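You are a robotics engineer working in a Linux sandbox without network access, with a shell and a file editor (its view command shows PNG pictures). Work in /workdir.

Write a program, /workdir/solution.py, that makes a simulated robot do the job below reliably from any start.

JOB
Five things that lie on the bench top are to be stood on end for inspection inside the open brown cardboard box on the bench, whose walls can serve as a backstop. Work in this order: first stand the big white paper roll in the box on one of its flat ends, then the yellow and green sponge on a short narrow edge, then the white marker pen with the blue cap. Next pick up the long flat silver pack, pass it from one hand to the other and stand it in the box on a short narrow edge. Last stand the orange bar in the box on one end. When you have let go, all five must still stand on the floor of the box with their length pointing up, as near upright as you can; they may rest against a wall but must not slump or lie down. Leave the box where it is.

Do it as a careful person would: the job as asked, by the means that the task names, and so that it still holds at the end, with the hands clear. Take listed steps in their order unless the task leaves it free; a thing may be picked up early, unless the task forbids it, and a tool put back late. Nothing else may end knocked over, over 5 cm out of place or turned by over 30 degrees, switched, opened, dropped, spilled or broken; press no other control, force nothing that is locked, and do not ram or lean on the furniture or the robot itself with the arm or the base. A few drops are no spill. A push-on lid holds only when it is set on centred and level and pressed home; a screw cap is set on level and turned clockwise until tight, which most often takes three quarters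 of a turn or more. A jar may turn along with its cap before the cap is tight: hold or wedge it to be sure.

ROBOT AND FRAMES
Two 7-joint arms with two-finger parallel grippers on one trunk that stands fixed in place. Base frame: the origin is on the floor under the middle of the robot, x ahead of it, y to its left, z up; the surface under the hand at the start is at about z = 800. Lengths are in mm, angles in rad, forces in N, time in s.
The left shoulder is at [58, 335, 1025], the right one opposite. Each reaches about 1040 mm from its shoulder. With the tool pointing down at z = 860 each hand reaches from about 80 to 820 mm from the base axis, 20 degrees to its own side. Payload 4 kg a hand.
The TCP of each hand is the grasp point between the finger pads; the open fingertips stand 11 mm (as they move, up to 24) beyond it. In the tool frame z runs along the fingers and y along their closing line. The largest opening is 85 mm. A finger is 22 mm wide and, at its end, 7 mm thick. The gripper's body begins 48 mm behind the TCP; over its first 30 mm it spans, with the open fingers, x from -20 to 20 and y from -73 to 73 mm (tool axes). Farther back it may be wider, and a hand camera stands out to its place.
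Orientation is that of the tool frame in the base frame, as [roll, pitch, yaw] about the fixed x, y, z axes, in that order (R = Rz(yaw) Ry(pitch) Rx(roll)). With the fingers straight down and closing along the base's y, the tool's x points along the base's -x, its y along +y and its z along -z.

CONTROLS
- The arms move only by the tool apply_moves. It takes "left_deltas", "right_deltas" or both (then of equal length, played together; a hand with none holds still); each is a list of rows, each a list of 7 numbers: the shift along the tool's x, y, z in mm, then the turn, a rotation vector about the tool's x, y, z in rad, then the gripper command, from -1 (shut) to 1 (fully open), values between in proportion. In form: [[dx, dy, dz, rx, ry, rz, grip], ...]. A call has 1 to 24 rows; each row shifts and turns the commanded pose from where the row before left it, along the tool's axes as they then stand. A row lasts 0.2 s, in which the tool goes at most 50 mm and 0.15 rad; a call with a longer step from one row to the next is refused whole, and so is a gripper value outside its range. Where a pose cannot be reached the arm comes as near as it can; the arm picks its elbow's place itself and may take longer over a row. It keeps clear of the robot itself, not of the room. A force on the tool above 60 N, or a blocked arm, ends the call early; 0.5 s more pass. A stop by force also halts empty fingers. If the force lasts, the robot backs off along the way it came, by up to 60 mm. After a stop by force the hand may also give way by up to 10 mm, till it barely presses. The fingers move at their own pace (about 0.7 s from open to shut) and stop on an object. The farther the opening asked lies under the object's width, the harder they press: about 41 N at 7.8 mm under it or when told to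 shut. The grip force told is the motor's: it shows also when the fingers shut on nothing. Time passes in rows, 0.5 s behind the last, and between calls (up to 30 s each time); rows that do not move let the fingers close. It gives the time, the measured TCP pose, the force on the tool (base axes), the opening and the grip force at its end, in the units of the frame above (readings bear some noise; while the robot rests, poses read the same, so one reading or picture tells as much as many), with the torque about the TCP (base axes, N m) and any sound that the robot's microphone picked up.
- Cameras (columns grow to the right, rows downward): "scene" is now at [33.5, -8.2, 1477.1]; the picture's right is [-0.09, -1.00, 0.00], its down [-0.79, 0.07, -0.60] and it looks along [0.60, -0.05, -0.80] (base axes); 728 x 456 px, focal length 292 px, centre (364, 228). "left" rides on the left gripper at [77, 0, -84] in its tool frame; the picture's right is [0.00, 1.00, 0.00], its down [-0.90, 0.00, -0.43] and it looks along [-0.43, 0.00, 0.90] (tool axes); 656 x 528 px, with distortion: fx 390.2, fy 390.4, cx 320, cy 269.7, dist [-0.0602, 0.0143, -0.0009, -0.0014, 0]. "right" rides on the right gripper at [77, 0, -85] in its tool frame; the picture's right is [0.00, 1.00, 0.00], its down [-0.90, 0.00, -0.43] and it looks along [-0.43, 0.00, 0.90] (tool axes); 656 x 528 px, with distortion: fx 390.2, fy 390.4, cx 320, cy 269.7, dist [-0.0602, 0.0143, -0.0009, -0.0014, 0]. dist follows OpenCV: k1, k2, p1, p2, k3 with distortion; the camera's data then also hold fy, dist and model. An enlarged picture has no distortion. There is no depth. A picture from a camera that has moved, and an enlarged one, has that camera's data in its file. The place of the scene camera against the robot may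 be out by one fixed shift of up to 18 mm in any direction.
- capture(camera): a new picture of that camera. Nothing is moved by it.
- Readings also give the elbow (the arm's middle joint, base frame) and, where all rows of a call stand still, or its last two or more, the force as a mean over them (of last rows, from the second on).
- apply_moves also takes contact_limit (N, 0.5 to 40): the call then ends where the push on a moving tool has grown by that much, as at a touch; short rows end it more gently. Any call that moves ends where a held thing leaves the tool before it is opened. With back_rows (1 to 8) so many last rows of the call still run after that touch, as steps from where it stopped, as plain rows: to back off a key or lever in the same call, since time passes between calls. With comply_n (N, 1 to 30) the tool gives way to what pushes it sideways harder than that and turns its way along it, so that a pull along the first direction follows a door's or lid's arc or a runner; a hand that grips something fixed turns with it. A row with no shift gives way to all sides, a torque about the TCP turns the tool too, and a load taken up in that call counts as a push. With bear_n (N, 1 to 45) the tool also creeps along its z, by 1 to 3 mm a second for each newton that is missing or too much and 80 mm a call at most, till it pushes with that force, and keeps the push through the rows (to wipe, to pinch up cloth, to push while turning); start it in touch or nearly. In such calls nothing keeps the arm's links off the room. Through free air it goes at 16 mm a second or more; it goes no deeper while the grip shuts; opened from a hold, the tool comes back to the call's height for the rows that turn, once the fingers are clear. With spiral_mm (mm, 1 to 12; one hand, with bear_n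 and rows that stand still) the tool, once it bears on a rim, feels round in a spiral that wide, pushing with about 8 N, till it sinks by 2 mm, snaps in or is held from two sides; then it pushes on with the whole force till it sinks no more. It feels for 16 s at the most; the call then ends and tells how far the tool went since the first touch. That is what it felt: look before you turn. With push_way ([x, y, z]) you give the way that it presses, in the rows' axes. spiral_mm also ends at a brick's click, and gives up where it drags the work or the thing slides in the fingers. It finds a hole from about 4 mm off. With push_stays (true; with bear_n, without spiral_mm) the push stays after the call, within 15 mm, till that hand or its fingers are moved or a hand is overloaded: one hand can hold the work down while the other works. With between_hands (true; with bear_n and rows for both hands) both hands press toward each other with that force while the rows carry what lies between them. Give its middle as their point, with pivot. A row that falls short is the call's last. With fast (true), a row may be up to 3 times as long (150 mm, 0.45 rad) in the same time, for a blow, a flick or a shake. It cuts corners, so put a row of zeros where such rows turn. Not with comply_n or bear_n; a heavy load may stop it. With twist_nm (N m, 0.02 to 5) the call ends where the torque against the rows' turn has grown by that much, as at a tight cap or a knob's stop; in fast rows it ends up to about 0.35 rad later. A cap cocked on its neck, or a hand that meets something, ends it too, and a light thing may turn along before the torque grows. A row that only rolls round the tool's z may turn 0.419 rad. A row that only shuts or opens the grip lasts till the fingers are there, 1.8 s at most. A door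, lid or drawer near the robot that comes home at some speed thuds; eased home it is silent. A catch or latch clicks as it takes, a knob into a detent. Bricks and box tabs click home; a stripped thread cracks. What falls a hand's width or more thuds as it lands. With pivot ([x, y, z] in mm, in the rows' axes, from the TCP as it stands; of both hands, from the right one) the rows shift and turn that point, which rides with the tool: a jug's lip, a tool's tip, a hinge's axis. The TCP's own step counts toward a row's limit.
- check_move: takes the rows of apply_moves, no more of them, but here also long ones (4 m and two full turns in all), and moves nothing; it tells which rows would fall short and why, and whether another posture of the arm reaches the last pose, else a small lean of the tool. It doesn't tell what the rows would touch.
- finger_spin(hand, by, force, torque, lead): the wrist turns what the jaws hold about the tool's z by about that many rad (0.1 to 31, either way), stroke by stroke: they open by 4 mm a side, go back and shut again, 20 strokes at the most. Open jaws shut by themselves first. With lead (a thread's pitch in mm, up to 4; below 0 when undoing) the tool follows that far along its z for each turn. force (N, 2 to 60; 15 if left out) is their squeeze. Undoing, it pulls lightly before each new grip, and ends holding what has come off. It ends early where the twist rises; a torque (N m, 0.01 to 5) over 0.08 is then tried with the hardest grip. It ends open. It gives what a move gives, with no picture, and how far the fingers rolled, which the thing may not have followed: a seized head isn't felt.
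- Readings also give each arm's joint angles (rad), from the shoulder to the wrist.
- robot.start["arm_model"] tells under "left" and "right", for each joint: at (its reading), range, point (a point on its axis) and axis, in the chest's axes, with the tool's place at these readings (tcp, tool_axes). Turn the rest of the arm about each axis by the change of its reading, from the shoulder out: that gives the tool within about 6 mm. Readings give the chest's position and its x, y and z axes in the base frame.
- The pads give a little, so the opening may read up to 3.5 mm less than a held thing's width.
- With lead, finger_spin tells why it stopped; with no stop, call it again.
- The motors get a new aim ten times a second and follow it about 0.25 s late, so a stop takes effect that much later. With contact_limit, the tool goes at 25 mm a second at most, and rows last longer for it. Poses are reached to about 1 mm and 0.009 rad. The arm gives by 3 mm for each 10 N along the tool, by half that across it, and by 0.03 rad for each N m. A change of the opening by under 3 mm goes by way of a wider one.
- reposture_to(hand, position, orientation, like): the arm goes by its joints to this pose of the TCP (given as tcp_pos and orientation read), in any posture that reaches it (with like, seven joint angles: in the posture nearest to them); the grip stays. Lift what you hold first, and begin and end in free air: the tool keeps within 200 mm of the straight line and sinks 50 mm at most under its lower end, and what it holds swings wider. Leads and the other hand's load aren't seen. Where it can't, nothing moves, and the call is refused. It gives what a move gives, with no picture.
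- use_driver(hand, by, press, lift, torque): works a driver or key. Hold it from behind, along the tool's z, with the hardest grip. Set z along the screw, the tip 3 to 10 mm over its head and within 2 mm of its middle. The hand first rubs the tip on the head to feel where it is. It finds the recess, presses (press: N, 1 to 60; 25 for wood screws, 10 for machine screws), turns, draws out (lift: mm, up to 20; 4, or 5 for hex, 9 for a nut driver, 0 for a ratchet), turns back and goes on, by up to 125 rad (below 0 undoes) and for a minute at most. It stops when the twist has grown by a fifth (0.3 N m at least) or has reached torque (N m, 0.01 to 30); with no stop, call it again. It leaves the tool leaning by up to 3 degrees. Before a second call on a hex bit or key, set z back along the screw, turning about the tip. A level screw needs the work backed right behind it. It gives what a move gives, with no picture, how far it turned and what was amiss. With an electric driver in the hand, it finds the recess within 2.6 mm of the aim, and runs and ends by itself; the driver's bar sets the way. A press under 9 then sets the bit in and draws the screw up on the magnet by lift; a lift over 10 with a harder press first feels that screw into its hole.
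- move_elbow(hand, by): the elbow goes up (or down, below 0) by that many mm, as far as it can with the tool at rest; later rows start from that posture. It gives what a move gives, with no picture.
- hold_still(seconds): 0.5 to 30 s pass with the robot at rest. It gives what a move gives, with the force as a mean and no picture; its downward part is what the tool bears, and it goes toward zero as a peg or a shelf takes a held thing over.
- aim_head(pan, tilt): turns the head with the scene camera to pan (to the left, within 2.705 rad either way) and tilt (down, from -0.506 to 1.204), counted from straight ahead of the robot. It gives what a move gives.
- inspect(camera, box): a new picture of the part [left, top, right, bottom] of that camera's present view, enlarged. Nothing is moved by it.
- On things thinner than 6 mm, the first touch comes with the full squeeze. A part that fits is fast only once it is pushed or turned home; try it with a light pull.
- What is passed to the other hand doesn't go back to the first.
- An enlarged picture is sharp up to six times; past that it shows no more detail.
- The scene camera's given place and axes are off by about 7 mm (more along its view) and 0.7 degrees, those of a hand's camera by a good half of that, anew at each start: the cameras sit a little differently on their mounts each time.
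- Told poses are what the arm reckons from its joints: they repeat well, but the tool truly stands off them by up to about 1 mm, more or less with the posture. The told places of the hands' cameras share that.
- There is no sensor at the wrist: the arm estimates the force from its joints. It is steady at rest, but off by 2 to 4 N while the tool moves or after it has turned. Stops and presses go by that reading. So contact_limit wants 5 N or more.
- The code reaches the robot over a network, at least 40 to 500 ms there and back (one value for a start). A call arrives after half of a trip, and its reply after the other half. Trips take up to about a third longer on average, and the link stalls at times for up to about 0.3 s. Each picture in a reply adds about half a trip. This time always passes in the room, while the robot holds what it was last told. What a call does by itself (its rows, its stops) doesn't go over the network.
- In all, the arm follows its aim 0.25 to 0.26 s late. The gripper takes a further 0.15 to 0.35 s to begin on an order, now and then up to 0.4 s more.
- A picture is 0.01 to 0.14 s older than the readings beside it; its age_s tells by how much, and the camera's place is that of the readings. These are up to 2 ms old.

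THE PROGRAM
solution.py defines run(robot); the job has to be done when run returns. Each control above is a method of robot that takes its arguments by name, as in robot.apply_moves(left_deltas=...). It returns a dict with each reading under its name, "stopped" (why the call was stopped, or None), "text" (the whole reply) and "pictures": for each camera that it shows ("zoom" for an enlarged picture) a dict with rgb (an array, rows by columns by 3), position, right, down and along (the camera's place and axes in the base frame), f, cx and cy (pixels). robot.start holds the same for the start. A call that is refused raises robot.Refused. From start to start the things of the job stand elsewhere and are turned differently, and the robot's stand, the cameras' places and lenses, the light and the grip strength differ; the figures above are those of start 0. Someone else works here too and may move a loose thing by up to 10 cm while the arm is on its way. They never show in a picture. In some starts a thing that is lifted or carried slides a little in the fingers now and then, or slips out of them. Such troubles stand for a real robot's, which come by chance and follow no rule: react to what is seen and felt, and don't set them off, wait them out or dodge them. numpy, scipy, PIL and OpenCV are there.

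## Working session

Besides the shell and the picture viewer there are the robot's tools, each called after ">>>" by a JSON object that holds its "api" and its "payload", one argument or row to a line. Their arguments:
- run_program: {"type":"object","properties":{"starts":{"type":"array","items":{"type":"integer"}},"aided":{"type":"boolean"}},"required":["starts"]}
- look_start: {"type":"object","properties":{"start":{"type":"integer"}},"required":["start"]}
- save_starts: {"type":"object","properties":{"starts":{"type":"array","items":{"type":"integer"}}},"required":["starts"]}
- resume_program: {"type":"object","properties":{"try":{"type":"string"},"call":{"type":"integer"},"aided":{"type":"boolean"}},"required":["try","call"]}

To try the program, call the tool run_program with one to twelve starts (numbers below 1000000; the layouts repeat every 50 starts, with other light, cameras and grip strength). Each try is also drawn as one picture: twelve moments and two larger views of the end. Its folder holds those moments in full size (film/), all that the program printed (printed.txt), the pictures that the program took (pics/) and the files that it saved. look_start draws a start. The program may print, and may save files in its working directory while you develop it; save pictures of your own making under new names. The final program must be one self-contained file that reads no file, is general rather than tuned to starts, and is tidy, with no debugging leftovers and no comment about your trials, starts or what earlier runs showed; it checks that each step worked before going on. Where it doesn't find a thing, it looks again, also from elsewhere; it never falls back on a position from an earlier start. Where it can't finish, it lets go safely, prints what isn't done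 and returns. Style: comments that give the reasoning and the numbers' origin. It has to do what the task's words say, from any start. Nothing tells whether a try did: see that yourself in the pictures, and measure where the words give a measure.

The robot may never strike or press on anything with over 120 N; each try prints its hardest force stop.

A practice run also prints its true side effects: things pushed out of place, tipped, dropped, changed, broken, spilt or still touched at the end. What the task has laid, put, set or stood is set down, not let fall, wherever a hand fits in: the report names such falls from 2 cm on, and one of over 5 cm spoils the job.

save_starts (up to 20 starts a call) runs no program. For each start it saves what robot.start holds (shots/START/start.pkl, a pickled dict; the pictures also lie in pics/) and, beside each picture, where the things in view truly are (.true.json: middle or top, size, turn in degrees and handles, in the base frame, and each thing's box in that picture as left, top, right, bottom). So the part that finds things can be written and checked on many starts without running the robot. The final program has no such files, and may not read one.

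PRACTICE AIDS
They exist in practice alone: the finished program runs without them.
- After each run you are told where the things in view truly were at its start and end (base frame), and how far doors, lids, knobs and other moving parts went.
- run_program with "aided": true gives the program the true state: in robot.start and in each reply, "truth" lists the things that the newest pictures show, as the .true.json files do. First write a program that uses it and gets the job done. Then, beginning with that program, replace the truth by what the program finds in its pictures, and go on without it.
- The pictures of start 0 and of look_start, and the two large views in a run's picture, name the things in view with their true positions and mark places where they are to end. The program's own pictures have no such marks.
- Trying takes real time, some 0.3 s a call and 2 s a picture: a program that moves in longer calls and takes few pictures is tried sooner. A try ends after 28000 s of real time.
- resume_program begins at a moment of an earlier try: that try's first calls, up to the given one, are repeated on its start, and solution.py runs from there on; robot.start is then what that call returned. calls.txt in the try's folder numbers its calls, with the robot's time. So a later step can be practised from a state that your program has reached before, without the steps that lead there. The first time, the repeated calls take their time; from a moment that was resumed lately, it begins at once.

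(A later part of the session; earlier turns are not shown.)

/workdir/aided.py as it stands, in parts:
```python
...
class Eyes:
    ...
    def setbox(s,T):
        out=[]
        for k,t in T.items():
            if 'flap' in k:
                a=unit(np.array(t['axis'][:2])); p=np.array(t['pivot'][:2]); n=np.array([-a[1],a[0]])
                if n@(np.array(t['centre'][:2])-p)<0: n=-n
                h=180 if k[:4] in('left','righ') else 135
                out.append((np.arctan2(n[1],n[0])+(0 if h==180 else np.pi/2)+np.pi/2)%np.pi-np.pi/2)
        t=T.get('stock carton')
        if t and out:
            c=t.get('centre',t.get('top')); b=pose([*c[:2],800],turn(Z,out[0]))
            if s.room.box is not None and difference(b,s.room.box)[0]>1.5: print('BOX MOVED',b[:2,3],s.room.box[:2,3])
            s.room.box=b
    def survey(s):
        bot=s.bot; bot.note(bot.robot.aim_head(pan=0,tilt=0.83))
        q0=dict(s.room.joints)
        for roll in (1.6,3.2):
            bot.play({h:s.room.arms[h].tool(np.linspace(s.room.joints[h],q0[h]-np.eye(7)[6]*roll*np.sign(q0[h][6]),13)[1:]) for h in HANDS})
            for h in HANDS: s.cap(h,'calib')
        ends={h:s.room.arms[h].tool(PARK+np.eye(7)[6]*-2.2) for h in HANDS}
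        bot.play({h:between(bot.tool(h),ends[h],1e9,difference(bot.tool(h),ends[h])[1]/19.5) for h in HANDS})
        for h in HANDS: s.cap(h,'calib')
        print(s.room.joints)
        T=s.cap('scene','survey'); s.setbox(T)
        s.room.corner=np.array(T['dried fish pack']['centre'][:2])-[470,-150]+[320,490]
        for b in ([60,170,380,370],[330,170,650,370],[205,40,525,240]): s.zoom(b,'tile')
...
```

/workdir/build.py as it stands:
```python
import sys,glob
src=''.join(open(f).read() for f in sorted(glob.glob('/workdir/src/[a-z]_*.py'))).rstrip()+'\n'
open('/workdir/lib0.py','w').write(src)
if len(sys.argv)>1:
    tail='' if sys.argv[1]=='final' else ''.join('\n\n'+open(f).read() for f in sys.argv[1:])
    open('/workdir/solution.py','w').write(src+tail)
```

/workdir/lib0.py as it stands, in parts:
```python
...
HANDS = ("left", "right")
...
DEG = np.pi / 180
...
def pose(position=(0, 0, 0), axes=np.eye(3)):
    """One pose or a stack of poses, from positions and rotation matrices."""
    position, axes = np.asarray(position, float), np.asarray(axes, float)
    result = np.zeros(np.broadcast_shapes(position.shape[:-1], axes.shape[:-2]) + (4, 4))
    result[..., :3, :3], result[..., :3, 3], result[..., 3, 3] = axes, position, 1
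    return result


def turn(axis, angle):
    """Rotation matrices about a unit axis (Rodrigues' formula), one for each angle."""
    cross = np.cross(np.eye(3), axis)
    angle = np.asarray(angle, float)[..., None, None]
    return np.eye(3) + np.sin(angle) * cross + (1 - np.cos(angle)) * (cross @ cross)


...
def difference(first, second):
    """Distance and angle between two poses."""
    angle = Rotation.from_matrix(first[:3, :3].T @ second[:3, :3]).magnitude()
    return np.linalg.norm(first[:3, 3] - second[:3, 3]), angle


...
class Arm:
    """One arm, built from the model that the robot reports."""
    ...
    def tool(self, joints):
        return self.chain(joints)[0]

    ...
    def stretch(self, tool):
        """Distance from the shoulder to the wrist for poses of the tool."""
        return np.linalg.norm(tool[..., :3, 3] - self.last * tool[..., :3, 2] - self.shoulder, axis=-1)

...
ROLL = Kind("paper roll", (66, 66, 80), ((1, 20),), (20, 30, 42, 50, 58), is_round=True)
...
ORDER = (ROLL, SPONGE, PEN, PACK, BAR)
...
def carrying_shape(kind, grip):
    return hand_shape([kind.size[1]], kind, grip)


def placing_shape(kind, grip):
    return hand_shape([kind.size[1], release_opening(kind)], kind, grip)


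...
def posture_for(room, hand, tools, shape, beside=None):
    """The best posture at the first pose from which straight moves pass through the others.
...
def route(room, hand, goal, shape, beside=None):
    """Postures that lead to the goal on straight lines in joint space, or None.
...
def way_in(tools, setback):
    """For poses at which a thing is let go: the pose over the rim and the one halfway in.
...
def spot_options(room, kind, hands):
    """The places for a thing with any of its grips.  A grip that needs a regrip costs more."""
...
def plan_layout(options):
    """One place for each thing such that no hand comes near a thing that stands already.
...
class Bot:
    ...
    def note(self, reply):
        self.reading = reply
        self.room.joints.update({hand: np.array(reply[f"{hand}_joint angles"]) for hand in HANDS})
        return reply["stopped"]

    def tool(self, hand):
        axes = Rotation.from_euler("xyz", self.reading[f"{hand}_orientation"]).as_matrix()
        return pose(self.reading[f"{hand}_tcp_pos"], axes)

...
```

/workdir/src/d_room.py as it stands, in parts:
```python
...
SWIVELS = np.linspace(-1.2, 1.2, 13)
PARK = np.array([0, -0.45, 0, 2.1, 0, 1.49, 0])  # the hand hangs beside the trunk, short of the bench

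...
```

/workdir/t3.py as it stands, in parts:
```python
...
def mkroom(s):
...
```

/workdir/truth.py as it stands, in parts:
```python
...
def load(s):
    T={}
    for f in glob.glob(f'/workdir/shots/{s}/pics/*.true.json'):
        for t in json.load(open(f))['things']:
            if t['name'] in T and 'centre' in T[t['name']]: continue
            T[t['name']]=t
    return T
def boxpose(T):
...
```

View /workdir/v/m.png

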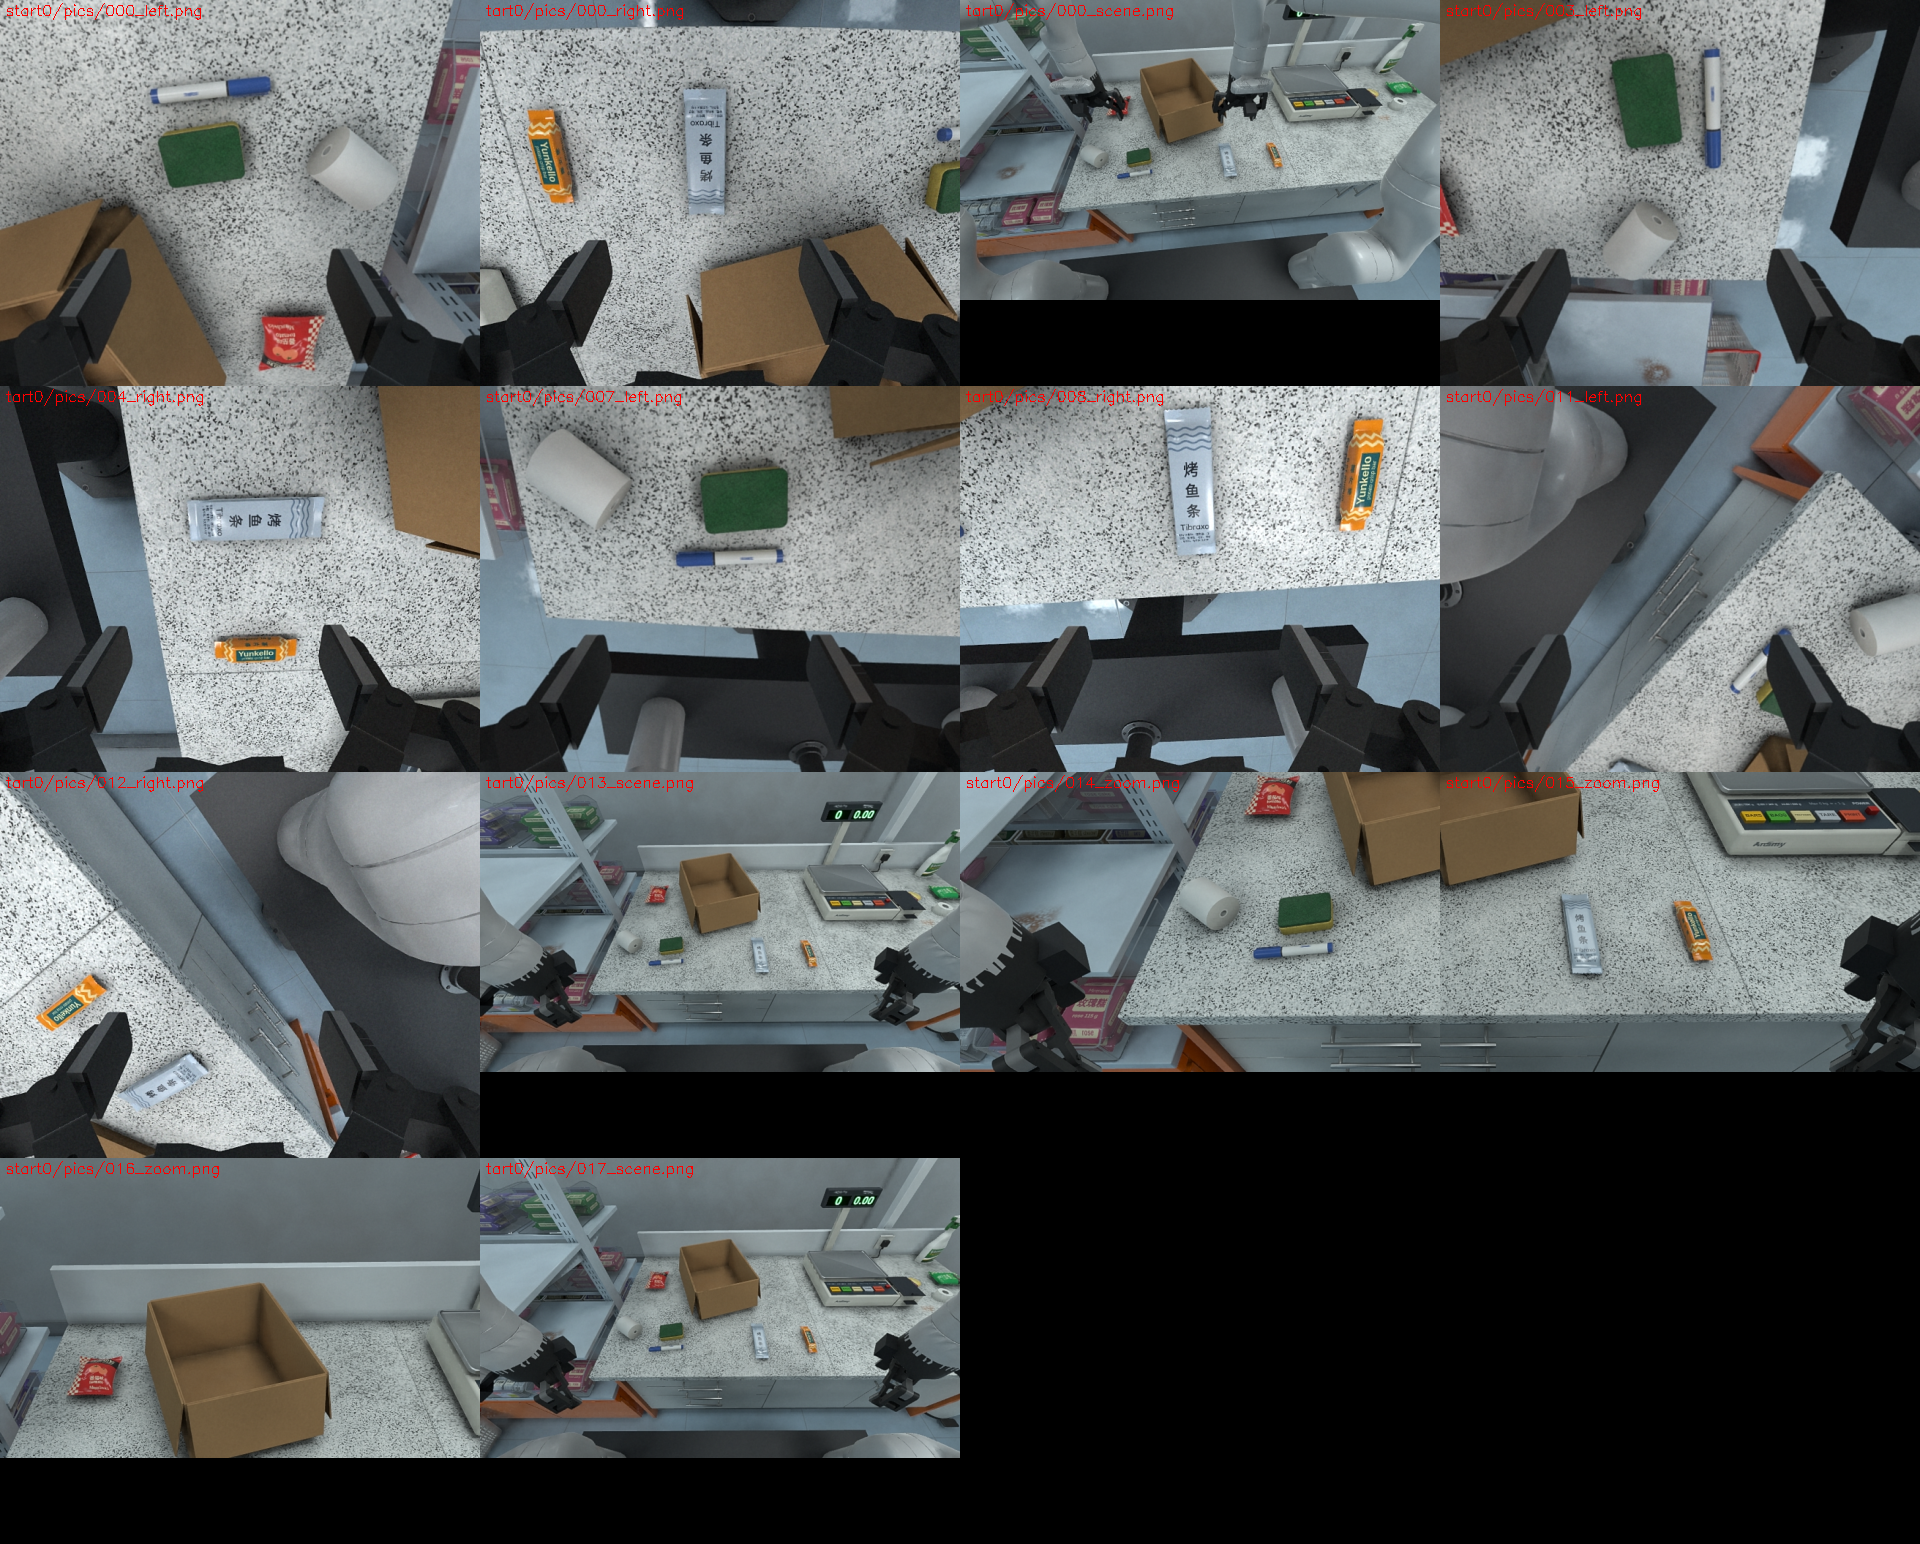

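```bash
cd /workdir; python3 - <<'E'
s=open('aided.py').read()
s=s.replace("""        bot=s.bot; bot.note(""","""        import sys,os; sys.path.insert(0,'/workdir'); import truth as _tr
        b=_tr.boxpose(_tr.load(int(os.getcwd().split('start')[-1].split('_')[0])%50)); s.room.box=pose([*b[0],800],turn(Z,b[1]*DEG))
        bot=s.bot; bot.note(""")
s=s.replace("PARK+np.eye(7)[6]*-2.2","PARK+np.eye(7)[6]*-2.0").replace("        print(s.room.joints)\n","")
s=s.replace("""            s.room.box=b
""","""            if difference(b,s.room.box)[0]>1.5: s.room.box=b
""")
open('aided.py','w').write(s)
p='src/d_room.py'; s=open(p).read()
s=s.replace("PARK = np.array([0, -0.45, 0, 2.1, 0, 1.49, 0])","PARK = np.array([-0.4, -0.48, 0, 2.15, 0, 1.47, 0])"); open(p,'w').write(s)
E
python3 build.py aided.py
```

```text
(no output)
```

>>> {"api": "run_program", "payload": {
  "starts": [0],
  "aided": true
}}

```text
start 0: the program crashed; ended at 204 s after 96 calls; force stops 0; side effects: till roll is still touched; picture: runs/013_start0/film.png
truly, at the start (base frame, mm): till roll middle [521.0, 393.0, 833.0], turned -126.0 degrees; sponge middle [508.0, 215.0, 816.0]; marker pen middle [435.0, 226.0, 809.0], turned 96.0 degrees; dried fish pack middle [470.0, -150.0, 810.0], turned -90.0 degrees; crisp bar middle [470.0, -350.0, 814.0], turned -90.0 degrees; left carton flap middle [610.0, -31.0, 904.0], turned to 12.0 degrees (shut 0.0, open 270.0); back carton flap middle [751.0, 171.0, 904.0], turned to 11.9 degrees (shut 0.0, open 270.0); top bench drawer middle [590.0, 104.0, 686.0], slid to 0.0 (shut 0.0, open 455.0); stock carton middle [796.0, 28.0, 885.0], turned 17.0 degrees; front carton flap middle [841.0, -116.0, 904.0], turned to 11.9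 degrees (shut 0.0, open 270.0)
truly, at the end (base frame, mm): till roll middle [677.0, 341.0, 1103.0], turned -84.0 degrees; sponge middle [508.0, 215.0, 816.0]; marker pen middle [435.0, 226.0, 809.0], turned 96.0 degrees; dried fish pack middle [470.0, -150.0, 810.0], turned -90.0 degrees; crisp bar middle [470.0, -350.0, 814.0], turned -90.0 degrees; back carton flap middle [751.0, 171.0, 904.0], turned to 11.9 degrees (shut 0.0, open 270.0); tomato snack bag middle [850.0, 350.0, 821.0], turned -90.0 degrees; stock carton middle [796.0, 28.0, 885.0], turned 17.0 degrees; left carton flap middle [610.0, -31.0, 904.0], turned to 12.0 degrees (shut 0.0, open 270.0); right carton flap middle [982.0, 87.0, 904.0], turned to 12.0 degrees (shut 0.0, open 270.0); mung bean cake pack middle [870.0, 708.0, 1132.0], turned -179.0 degrees; mung bean cake pack middle [870.0, 708.0, 1168.0], turned 179.0 degrees
truly, parts that move: left carton flap turns from 0 (shut) to 270 (open) degrees: 12 at the start, 12 to 12 on the way, 12 at the end; back carton flap turns from 0 (shut) to 270 (open) degrees: 11.9 at the start, 11.9 to 11.9 on the way, 11.9 at the end; top bench drawer slides from 0 (shut) to 455 (open) mm: 0 at the start, 0 to 0 on the way, 0 at the end; front carton flap turns from 0 (shut) to 270 (open) degrees: 11.9 at the start, 11.9 to 11.9 on the way, 11.9 at the end; second bench drawer slides from 0 (shut) to 455 (open) mm: 0 at the start, 0 to 0 on the way, 0 at the end; right carton flap turns from 0 (shut) to 270 (open) degrees: 12 at the start, 12 to 12 on the way, 12 at the end
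it found no way there; nothing moved
silver pack: the right arm cannot go that way: it found no way there; nothing moved
silver pack: the right arm cannot go that way: it found no way there; nothing moved
silver pack: the right arm cannot go that way: it found no way there; nothing moved
silver pack: the right arm cannot go that way: it found no way there; nothing moved
silver pack: the right arm cannot go that way: it found no way there; nothing moved
silver pack: the right arm cannot go that way: it found no way there; nothing moved
orange bar: the right arm cannot go that way: it found no way there; nothing moved
orange bar: the right arm cannot go that way: it found no way there; nothing moved
orange bar: the right arm cannot go that way: it found no way there; nothing moved
orange bar: the right arm cannot go that way: it found no way there; nothing moved
orange bar: the right arm cannot go that way: it found no way there; nothing moved
orange bar: the right arm cannot go that way: it found no way there; nothing moved
orange bar: the right arm cannot go that way: it found no way there; nothing moved
orange bar: the right arm cannot go that way: it found no way there; nothing moved
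orange bar: the right arm cannot go that way: it found no way there; nothing moved
orange bar: the right arm cannot go that way: it found no way there; nothing moved
orange bar: the right arm cannot go that way: it found no way there; nothing moved
orange bar: the right arm cannot go that way: it found no way there; nothing moved
orange bar: the right arm cannot go that way: it found no way there; nothing moved
orange bar: the right arm cannot go that way: it found no way there; nothing moved
Traceback (most recent call last):
  File "solution.py", line 1118, in run
    Job(robot).run()
    ~~~~~~~~~~~~~~^^
  File "solution.py", line 971, in run
    self.bot.park(hand)
    ~~~~~~~~~~~~~^^^^^^
  File "solution.py", line 922, in park
    self.travel(hand, goal, hand_shape([self.openings[hand]]))
    ~~~~~~~~~~~^^^^^^^^^^^^^^^^^^^^^^^^^^^^^^^^^^^^^^^^^^^^^^^
  File "solution.py", line 914, in travel
    raise Setback(f"the {hand} arm cannot go that way: {refusal}") from None
<run_path>.Setback: the right arm cannot go that way: it found no way there; nothing moved
```

```bash
cd /workdir; head -12 runs/013_start0/printed.txt; head -48 runs/013_start0/calls.txt | tail -34 | cut -c1-200
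```

```text
layout 4.4 r50t1(-13,75) r20t1(-59,13) l60t1(108,-110) l60t1(-54,-115 s0) r60t1(157,1 s-0)
  held paper roll t=47 off [-0.3  0.5 -1.3] tilt 0 exp 0 w 65.5 40.9
paper roll: the right arm cannot go that way: it found no way there; nothing moved
paper roll: the right arm cannot go that way: it found no way there; nothing moved
paper roll: the right arm cannot go that way: it found no way there; nothing moved
paper roll: the right arm cannot go that way: it found no way there; nothing moved
paper roll: the right arm cannot go that way: it found no way there; nothing moved
paper roll: the right arm cannot go that way: it found no way there; nothing moved
paper roll: the right arm cannot go that way: it found no way there; nothing moved
paper roll: the right arm cannot go that way: it found no way there; nothing moved
paper roll: the right arm cannot go that way: it found no way there; nothing moved
paper roll: the right arm cannot go that way: it found no way there; nothing moved
1 1.3 s aim_head
2 4.4 s apply_moves
3 4.7 s capture
4 5.1 s capture
5 8.4 s apply_moves
6 8.7 s capture
7 9.1 s capture
8 14.1 s apply_moves
9 14.3 s capture
10 14.8 s capture
11 15.2 s capture
12 15.6 s inspect
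13 16.0 s inspect
14 16.4 s inspect
15 16.8 s capture
16 31.8 s reposture_to
17 34.9 s reposture_to
18 38.1 s reposture_to
19 38.3 s capture
20 39.9 s apply_moves
21 40.1 s capture
22 42.8 s apply_moves
23 44.9 s apply_moves
24 46.6 s apply_moves
25 46.9 s capture
26 51.4 s reposture_to
```

View /workdir/runs/013_start0/film.png

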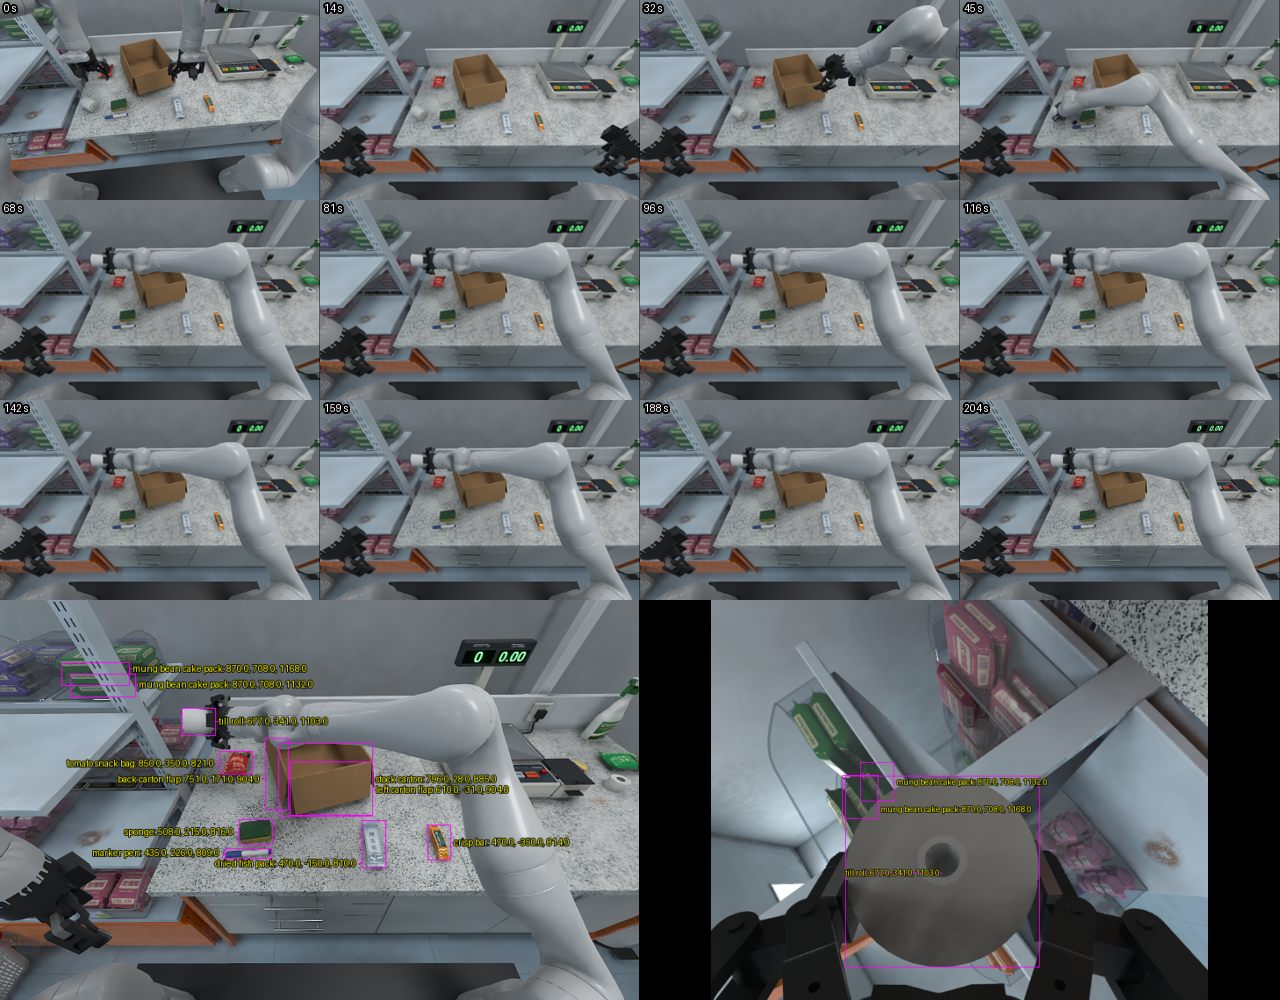

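```bash
cd /workdir; sed -n 26,32p runs/013_start0/calls.txt; ls runs/013_start0/*.pkl | head -20; cat > t5.py <<'E'
from t3 import *
import glob
np.set_printoptions(precision=2,suppress=True,linewidth=200)
d=pickle.load(open(glob.glob('runs/013_start0/d*held.pkl')[0],'rb'))
room=mkroom(0); room.joints=d['joints']; print(d['joints'])
opts={k:spot_options(room,k,HANDS) for k in ORDER}; L=plan_layout(opts)[0]; sp=L[ROLL]; del room.things[ROLL]
goal=room.box@sp.stand@sp.grip
f=posture_for(room,'right',[*way_in(goal,sp.setback),goal],placing_shape(ROLL,sp.grip)); print(f)
p=route(room,'right',f[1],carrying_shape(ROLL,sp.grip)); print(p)
a=room.arms['right']
for q in np.linspace(d['joints']['right'],p[0],13): print(q,a.tool(q)[:3,3],a.tool(q)[:3,2],a.stretch(a.tool(q)))
E
python3 t5.py
```

```text
26 51.4 s reposture_to
runs/013_start0/d001_start.pkl
runs/013_start0/d002_calib.pkl
runs/013_start0/d003_calib.pkl
runs/013_start0/d004_calib.pkl
runs/013_start0/d005_calib.pkl
runs/013_start0/d006_calib.pkl
runs/013_start0/d007_calib.pkl
runs/013_start0/d008_survey.pkl
runs/013_start0/d009_tile.pkl
runs/013_start0/d010_tile.pkl
runs/013_start0/d011_tile.pkl
runs/013_start0/d012_round.pkl
runs/013_start0/d013_follow.pkl
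runs/013_start0/d014_follow.pkl
runs/013_start0/d015_held.pkl
{'left': array([-0.33, -0.48,  0.03,  2.16,  0.01,  1.47, -2.04]), 'right': array([ 0.76,  0.83, -0.54,  1.29, -2.22, -0.55, -0.74])}
(np.float64(2.6310254038991516), array([ 0.3 ,  0.78, -0.  ,  1.01, -0.81,  0.83,  1.17]), array([ 0.29,  1.07, -0.14,  1.05, -0.95,  0.53,  1.47]))
[array([ 0.3 ,  0.78, -0.  ,  1.01, -0.81,  0.83,  1.17])]
[ 0.76  0.83 -0.54  1.29 -2.22 -0.55 -0.74] [466.47 316.09 946.68] [ 0.38  0.52 -0.77] 588.8517314124349
[ 0.72  0.82 -0.5   1.26 -2.1  -0.43 -0.58] [526.02 319.13 979.29] [ 0.46  0.58 -0.67] 594.0571012993936
[ 0.68  0.82 -0.45  1.24 -1.98 -0.32 -0.42] [ 577.03  316.68 1012.92] [ 0.53  0.62 -0.58] 599.182091509489
[ 0.64  0.81 -0.41  1.22 -1.87 -0.2  -0.26] [ 619.21  309.72 1045.08] [ 0.56  0.67 -0.49] 604.2244255098328
[ 0.6   0.81 -0.36  1.19 -1.75 -0.09 -0.1 ] [ 652.95  299.04 1073.47] [ 0.58  0.7  -0.41] 609.1821183179686
[ 0.57  0.81 -0.32  1.17 -1.63  0.03  0.06] [ 679.14  285.06 1096.15] [ 0.58  0.74 -0.35] 614.0535102296133
[ 0.53  0.8  -0.27  1.15 -1.51  0.14  0.21] [ 699.07  267.81 1111.73] [ 0.56  0.76 -0.32] 618.8372710914638
[ 0.49  0.8  -0.23  1.12 -1.39  0.26  0.37] [ 714.11  246.87 1119.43] [ 0.53  0.78 -0.32] 623.5323760823562
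[ 0.45  0.79 -0.18  1.1  -1.28  0.37  0.53] [ 725.58  221.49 1119.15] [ 0.5   0.8  -0.34] 628.1380574429028
[ 0.41  0.79 -0.14  1.08 -1.16  0.48  0.69] [ 734.52  190.68 1111.45] [ 0.47  0.79 -0.39] 632.6537393195171
[ 0.38  0.79 -0.09  1.06 -1.04  0.6   0.85] [ 741.53  153.38 1097.56] [ 0.43  0.77 -0.46] 637.0789645202806
[ 0.34  0.78 -0.05  1.03 -0.92  0.71  1.01] [ 746.73  108.69 1079.2 ] [ 0.4   0.73 -0.55] 641.4133223459305
[ 0.3   0.78 -0.    1.01 -0.81  0.83  1.17] [ 749.73   56.08 1058.51] [ 0.37  0.67 -0.64] 645.6563857786107
```

```bash
cd /workdir; cat > solution.py <<'E'
import sys; sys.path.insert(0,'/workdir')
from lib0 import *
import pickle,time
np.set_printoptions(precision=2,suppress=True,linewidth=200)
def run(robot):
    a=Arm(pickle.load(open('/workdir/shots/0/start.pkl','rb')),'right')
    r=robot.start; print(r['text'])
    q=np.array(r['right_joint angles']); goal=np.array([0.3,0.78,0,1.01,-0.81,0.83,1.17])
    def rep(j,like=True):
        t=a.tool(j); t0=time.time()
        try:
            r=robot.reposture_to(hand='right',position=t[:3,3].tolist(),orientation=Rotation.from_matrix(t[:3,:3]).as_euler('xyz').tolist(),**({'like':j.tolist()} if like else {}))
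            print('ok',j,r['right_joint angles'],time.time()-t0); return True
        except robot.Refused as e: print('refused',j,e,time.time()-t0)
    for sh in (0.5,0.2,1):
        if rep(q+sh*(goal-q)): return
    rep(goal,False)
E
```

```text
(no output)
```

>>> {"api": "resume_program", "payload": {
  "try": "013_start0",
  "call": 26
}}

```text
start 0: the program ran to its end; ended at 53 s after 2 calls; force stops 0; side effects: till roll is still touched; picture: runs/014_start0/film.png
truly, at the start (base frame, mm): till roll middle [521.0, 393.0, 833.0], turned -126.0 degrees; sponge middle [508.0, 215.0, 816.0]; marker pen middle [435.0, 226.0, 809.0], turned 96.0 degrees; dried fish pack middle [470.0, -150.0, 810.0], turned -90.0 degrees; crisp bar middle [470.0, -350.0, 814.0], turned -90.0 degrees; left carton flap middle [610.0, -31.0, 904.0], turned to 12.0 degrees (shut 0.0, open 270.0); back carton flap middle [751.0, 171.0, 904.0], turned to 11.9 degrees (shut 0.0, open 270.0); top bench drawer middle [590.0, 104.0, 686.0], slid to 0.0 (shut 0.0, open 455.0); stock carton middle [796.0, 28.0, 885.0], turned 17.0 degrees; front carton flap middle [841.0, -116.0, 904.0], turned to 11.9 degrees (shut 0.0, open 270.0)
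truly, at the end (base frame, mm): till roll middle [702.0, 311.0, 1120.0], turned -73.0 degrees; sponge middle [508.0, 215.0, 816.0]; marker pen middle [435.0, 226.0, 809.0], turned 96.0 degrees; dried fish pack middle [470.0, -150.0, 810.0], turned -90.0 degrees; crisp bar middle [470.0, -350.0, 814.0], turned -90.0 degrees; back carton flap middle [751.0, 171.0, 904.0], turned to 11.9 degrees (shut 0.0, open 270.0); tomato snack bag middle [850.0, 350.0, 821.0], turned -90.0 degrees; stock carton middle [796.0, 28.0, 885.0], turned 17.0 degrees; left carton flap middle [610.0, -31.0, 904.0], turned to 12.0 degrees (shut 0.0, open 270.0)
truly, parts that move: left carton flap turns from 0 (shut) to 270 (open) degrees: 12 at the start, 12 to 12 on the way, 12 at the end; back carton flap turns from 0 (shut) to 270 (open) degrees: 11.9 at the start, 11.9 to 11.9 on the way, 11.9 at the end; top bench drawer slides from 0 (shut) to 455 (open) mm: 0 at the start, 0 to 0 on the way, 0 at the end; front carton flap turns from 0 (shut) to 270 (open) degrees: 11.9 at the start, 11.9 to 11.9 on the way, 11.9 at the end; second bench drawer slides from 0 (shut) to 455 (open) mm: 0 at the start, 0 to 0 on the way, 0 at the end; right carton flap turns from 0 (shut) to 270 (open) degrees: 12 at the start, 12 to 12 on the way, 12 at the end
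time_s: 51.4
left_tcp_pos: [169.3, 374.3, 1055.7]
left_orientation: [-3.14, 0.002, 2.398]
left_force: [-0.3, -0.3, -1.5]
left_ft_torque: [0.0, -0.12, 0.08]
left_width: 85.0
left_grasp_force: 0.2
left_joint angles: [-0.335, -0.482, 0.031, 2.157, 0.012, 1.468, -2.037]
left_elbow: [-126.0, 271.2, 1398.0]
right_tcp_pos: [675.9, 317.2, 1101.6]
right_orientation: [-1.945, 0.511, -0.813]
right_force: [2.3, 0.4, 1.0]
right_ft_torque: [-0.27, 0.19, 0.4]
right_width: 65.5
right_grasp_force: 40.0
right_joint angles: [0.569, 0.862, -0.386, 1.093, -1.695, 0.017, -0.108]
right_elbow: [331.0, -163.0, 1300.0]
chest position: [0.0, -0.1, 1024.8]
chest axes: [[1.0, 0.0, 0.0], [0.0, 1.0, 0.0], [0.0, 0.0, 1.0]]
head pan, tilt: [0.002, 0.831]
refused [ 0.43  0.82 -0.19  1.05 -1.25  0.42  0.53] it found no way there; nothing moved 0.699500322341919
ok [ 0.52  0.85 -0.31  1.08 -1.52  0.18  0.15] [0.515, 0.845, -0.309, 1.077, -1.522, 0.182, 0.152] 3.1486282348632812
```

```bash
cd /workdir; cat > solution.py <<'E'
import sys; sys.path.insert(0,'/workdir')
from lib0 import *
import pickle,time
np.set_printoptions(precision=2,suppress=True,linewidth=200)
def run(robot):
    a=Arm(pickle.load(open('/workdir/shots/0/start.pkl','rb')),'right')
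    r=robot.start
    q=np.array(r['right_joint angles']); goal=np.array([0.3,0.78,0,1.01,-0.81,0.83,1.17])
    def rep(j,like=True):
        t=a.tool(j); t0=time.time()
        try:
            r=robot.reposture_to(hand='right',position=t[:3,3].tolist(),orientation=Rotation.from_matrix(t[:3,:3]).as_euler('xyz').tolist(),**({'like':j.tolist()} if like else {}))
            print('ok',j,r['right_joint angles'],r['right_tcp_pos'],round(time.time()-t0,1)); return True
        except robot.Refused as e: print('refused',j,t[:3,3],round(time.time()-t0,1))
    for sh in (1,0.8,0.6,0.5,0.4,0.3,0.2):
        if rep(q+sh*(goal-q)): break
    for sh in (1,0.8,0.6,0.5,0.4,0.3):
        if rep(q+sh*(goal-q)): break
    for sh in (1,0.8,0.6,0.5,0.4):
        if rep(q+sh*(goal-q)): break
    rep(q)
    rep(q+0.5*(goal-q),False)
E
```

```text
(no output)
```

>>> {"api": "resume_program", "payload": {
  "try": "013_start0",
  "call": 26
}}

```text
start 0: the program ran to its end; ended at 65 s after 10 calls; force stops 0; side effects: till roll is still touched; picture: runs/015_start0/film.png
truly, at the start (base frame, mm): till roll middle [521.0, 393.0, 833.0], turned -126.0 degrees; sponge middle [508.0, 215.0, 816.0]; marker pen middle [435.0, 226.0, 809.0], turned 96.0 degrees; dried fish pack middle [470.0, -150.0, 810.0], turned -90.0 degrees; crisp bar middle [470.0, -350.0, 814.0], turned -90.0 degrees; left carton flap middle [610.0, -31.0, 904.0], turned to 12.0 degrees (shut 0.0, open 270.0); back carton flap middle [751.0, 171.0, 904.0], turned to 11.9 degrees (shut 0.0, open 270.0); top bench drawer middle [590.0, 104.0, 686.0], slid to 0.0 (shut 0.0, open 455.0); stock carton middle [796.0, 28.0, 885.0], turned 17.0 degrees; front carton flap middle [841.0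, -116.0, 904.0], turned to 11.9 degrees (shut 0.0, open 270.0)
truly, at the end (base frame, mm): till roll middle [726.0, 245.0, 1108.0], turned -66.0 degrees; sponge middle [508.0, 215.0, 816.0]; marker pen middle [435.0, 226.0, 809.0], turned 96.0 degrees; dried fish pack middle [470.0, -150.0, 810.0], turned -90.0 degrees; crisp bar middle [470.0, -350.0, 814.0], turned -90.0 degrees; back carton flap middle [751.0, 171.0, 904.0], turned to 11.9 degrees (shut 0.0, open 270.0); stock carton middle [796.0, 28.0, 885.0], turned 17.0 degrees; tomato snack bag middle [850.0, 350.0, 821.0], turned -90.0 degrees; left carton flap middle [610.0, -31.0, 904.0], turned to 12.0 degrees (shut 0.0, open 270.0); front carton flap middle [841.0, -116.0, 904.0], turned to 11.9 degrees (shut 0.0, open 270.0)
truly, parts that move: left carton flap turns from 0 (shut) to 270 (open) degrees: 12 at the start, 12 to 12 on the way, 12 at the end; back carton flap turns from 0 (shut) to 270 (open) degrees: 11.9 at the start, 11.9 to 11.9 on the way, 11.9 at the end; top bench drawer slides from 0 (shut) to 455 (open) mm: 0 at the start, 0 to 0 on the way, 0 at the end; front carton flap turns from 0 (shut) to 270 (open) degrees: 11.9 at the start, 11.9 to 11.9 on the way, 11.9 at the end; right carton flap turns from 0 (shut) to 270 (open) degrees: 12 at the start, 12 to 12 on the way, 12 at the end
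refused [ 0.3   0.78  0.    1.01 -0.81  0.83  1.17] [ 748.61   57.19 1056.7 ] 0.7
refused [ 0.35  0.8  -0.08  1.03 -0.99  0.67  0.91] [ 744.23  137.25 1088.63] 0.8
refused [ 0.41  0.81 -0.15  1.04 -1.16  0.5   0.66] [ 735.39  200.04 1114.31] 0.7
refused [ 0.43  0.82 -0.19  1.05 -1.25  0.42  0.53] [ 729.6   225.78 1122.7 ] 1.4
refused [ 0.46  0.83 -0.23  1.06 -1.34  0.34  0.4 ] [ 722.72  248.36 1127.25] 0.6
ok [ 0.49  0.84 -0.27  1.07 -1.43  0.26  0.28] [0.503, 0.834, -0.234, 1.07, -1.471, 0.283, 0.29] [715.2, 268.0, 1127.0] 4.7
ok [ 0.3   0.78  0.    1.01 -0.81  0.83  1.17] [0.29, 0.78, -0.017, 1.011, -0.798, 0.826, 1.164] [748.7, 56.9, 1057.0] 13.2
ok [ 0.3   0.78  0.    1.01 -0.81  0.83  1.17] [0.291, 0.78, -0.017, 1.011, -0.798, 0.826, 1.164] [748.7, 57.0, 1056.6] 2.4
refused [ 0.57  0.86 -0.39  1.09 -1.7   0.02 -0.11] [ 675.7   316.59 1101.86] 0.7
ok [ 0.43  0.82 -0.19  1.05 -1.25  0.42  0.53] [0.433, 0.819, -0.197, 1.059, -1.258, 0.415, 0.543] [729.5, 225.5, 1121.9] 6.6
```

```bash
cd /workdir; cat > solution.py <<'E'
import sys; sys.path.insert(0,'/workdir')
from lib0 import *
import pickle,time
np.set_printoptions(precision=2,suppress=True,linewidth=200)
def run(robot):
    a=Arm(pickle.load(open('/workdir/shots/0/start.pkl','rb')),'right')
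    r=robot.start
    q=np.array(r['right_joint angles']); goal=np.array([0.3,0.78,0,1.01,-0.81,0.83,1.17])
    def rep(j,like=True):
        j=np.array(j);t=a.tool(j); t0=time.time()
        try:
            r=robot.reposture_to(hand='right',position=t[:3,3].tolist(),orientation=Rotation.from_matrix(t[:3,:3]).as_euler('xyz').tolist(),**({'like':j.tolist()} if like else {}))
            print('ok',j,np.array(r['right_joint angles'])-j,r['right_tcp_pos'],round(time.time()-t0,1)); return True
        except robot.Refused as e: print('refused',j,t[:3,3],round(time.time()-t0,1))
    rep(q+.2*(goal-q))
    b=[0.1,0.6,-0.1,1.1]
    rep(b+[-1.57,.3,0]); rep(b+[-1.57,-.3,0]); rep(b+[-1.57,0,0]); rep(b+[-1.57,.5,.5]); rep(b+[-1.,0,0]); rep(b+[-.3,0,0]); rep(b+[0,.7,.6]); rep(b+[0,0,0])
    rep([0.569, 0.862, -0.386, 1.093, -1.695, 0.3, -0.108]); rep([0.569, 0.862, -0.386, 1.093, -1.695, 0.017, -0.108]); rep([0.569, 0.862, -0.386, 1.093, -1, 0.017, -0.8]);rep(goal)
E
```

```text
(no output)
```

>>> {"api": "resume_program", "payload": {
  "try": "013_start0",
  "call": 26
}}

```text
start 0: the program ran to its end; ended at 82 s after 13 calls; force stops 0; side effects: till roll is still touched; picture: runs/016_start0/film.png
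truly, at the start (base frame, mm): till roll middle [521.0, 393.0, 833.0], turned -126.0 degrees; sponge middle [508.0, 215.0, 816.0]; marker pen middle [435.0, 226.0, 809.0], turned 96.0 degrees; dried fish pack middle [470.0, -150.0, 810.0], turned -90.0 degrees; crisp bar middle [470.0, -350.0, 814.0], turned -90.0 degrees; left carton flap middle [610.0, -31.0, 904.0], turned to 12.0 degrees (shut 0.0, open 270.0); back carton flap middle [751.0, 171.0, 904.0], turned to 11.9 degrees (shut 0.0, open 270.0); top bench drawer middle [590.0, 104.0, 686.0], slid to 0.0 (shut 0.0, open 455.0); stock carton middle [796.0, 28.0, 885.0], turned 17.0 degrees; front carton flap middle [841.0, -116.0, 904.0], turned to 11.9 degrees (shut 0.0, open 270.0)
truly, at the end (base frame, mm): till roll middle [676.0, 341.0, 1100.0], turned -84.0 degrees; sponge middle [508.0, 215.0, 816.0]; marker pen middle [435.0, 226.0, 809.0], turned 96.0 degrees; dried fish pack middle [470.0, -150.0, 810.0], turned -90.0 degrees; crisp bar middle [470.0, -350.0, 814.0], turned -90.0 degrees; back carton flap middle [751.0, 171.0, 904.0], turned to 11.9 degrees (shut 0.0, open 270.0); tomato snack bag middle [850.0, 350.0, 821.0], turned -90.0 degrees; stock carton middle [796.0, 28.0, 885.0], turned 17.0 degrees; left carton flap middle [610.0, -31.0, 904.0], turned to 12.0 degrees (shut 0.0, open 270.0); mung bean cake pack middle [870.0, 708.0, 1132.0], turned -179.0 degrees; mung bean cake pack middle [870.0, 708.0, 1168.0], turned 179.0 degrees
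truly, parts that move: left carton flap turns from 0 (shut) to 270 (open) degrees: 12 at the start, 12 to 12 on the way, 12 at the end; back carton flap turns from 0 (shut) to 270 (open) degrees: 11.9 at the start, 11.9 to 11.9 on the way, 11.9 at the end; top bench drawer slides from 0 (shut) to 455 (open) mm: 0 at the start, 0 to 0 on the way, 0 at the end; front carton flap turns from 0 (shut) to 270 (open) degrees: 11.9 at the start, 11.9 to 11.9 on the way, 11.9 at the end; right carton flap turns from 0 (shut) to 270 (open) degrees: 12 at the start, 12 to 12 on the way, 12 at the end
ok [ 0.52  0.85 -0.31  1.08 -1.52  0.18  0.15] [-0.01  0.   -0.02  0.   -0.02 -0.    0.03] [704.3, 286.3, 1123.3] 2.2
ok [ 0.1   0.6  -0.1   1.1  -1.57  0.3   0.  ] [-0.02  0.   -0.04 -0.01  0.04 -0.01 -0.02] [873.1, -102.9, 1302.0] 3.8
ok [ 0.1   0.6  -0.1   1.1  -1.57 -0.3   0.  ] [-0.    0.   -0.01  0.    0.01 -0.   -0.  ] [906.0, -281.0, 1291.3] 4.2
ok [ 0.1   0.6  -0.1   1.1  -1.57  0.    0.  ] [-0.01  0.   -0.02  0.    0.05 -0.01 -0.04] [902.8, -189.1, 1294.5] 2.9
ok [ 0.1   0.6  -0.1   1.1  -1.57  0.5   0.5 ] [-0.01  0.   -0.02  0.    0.02 -0.01 -0.  ] [838.7, -50.7, 1307.2] 4.0
refused [ 0.1  0.6 -0.1  1.1 -1.   0.   0. ] [ 902.85 -188.86 1294.34] 0.6
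refused [ 0.1  0.6 -0.1  1.1 -0.3  0.   0. ] [ 902.79 -188.68 1294.17] 0.6
ok [ 0.1  0.6 -0.1  1.1  0.   0.7  0.6] [ 0.01 -0.    0.02  0.   -0.02  0.    0.01] [805.3, -196.0, 1105.6] 7.9
ok [ 0.1  0.6 -0.1  1.1  0.   0.   0. ] [-0.    0.   -0.    0.   -0.12 -0.01  0.12] [903.0, -188.9, 1293.9] 5.8
ok [ 0.57  0.86 -0.39  1.09 -1.7   0.3  -0.11] [-0.    0.   -0.01 -0.    0.03 -0.   -0.03] [612.0, 362.4, 1140.5] 10.1
ok [ 0.57  0.86 -0.39  1.09 -1.7   0.02 -0.11] [ 0.01 -0.01  0.03  0.   -0.05  0.01  0.03] [676.0, 316.6, 1101.6] 3.1
ok [ 0.57  0.86 -0.39  1.09 -1.    0.02 -0.8 ] [-0.03  0.01 -0.09  0.   -0.69 -0.05  0.75] [673.1, 317.4, 1098.4] 3.9
refused [ 0.3   0.78  0.    1.01 -0.81  0.83  1.17] [ 748.61   57.19 1056.7 ] 0.5
```

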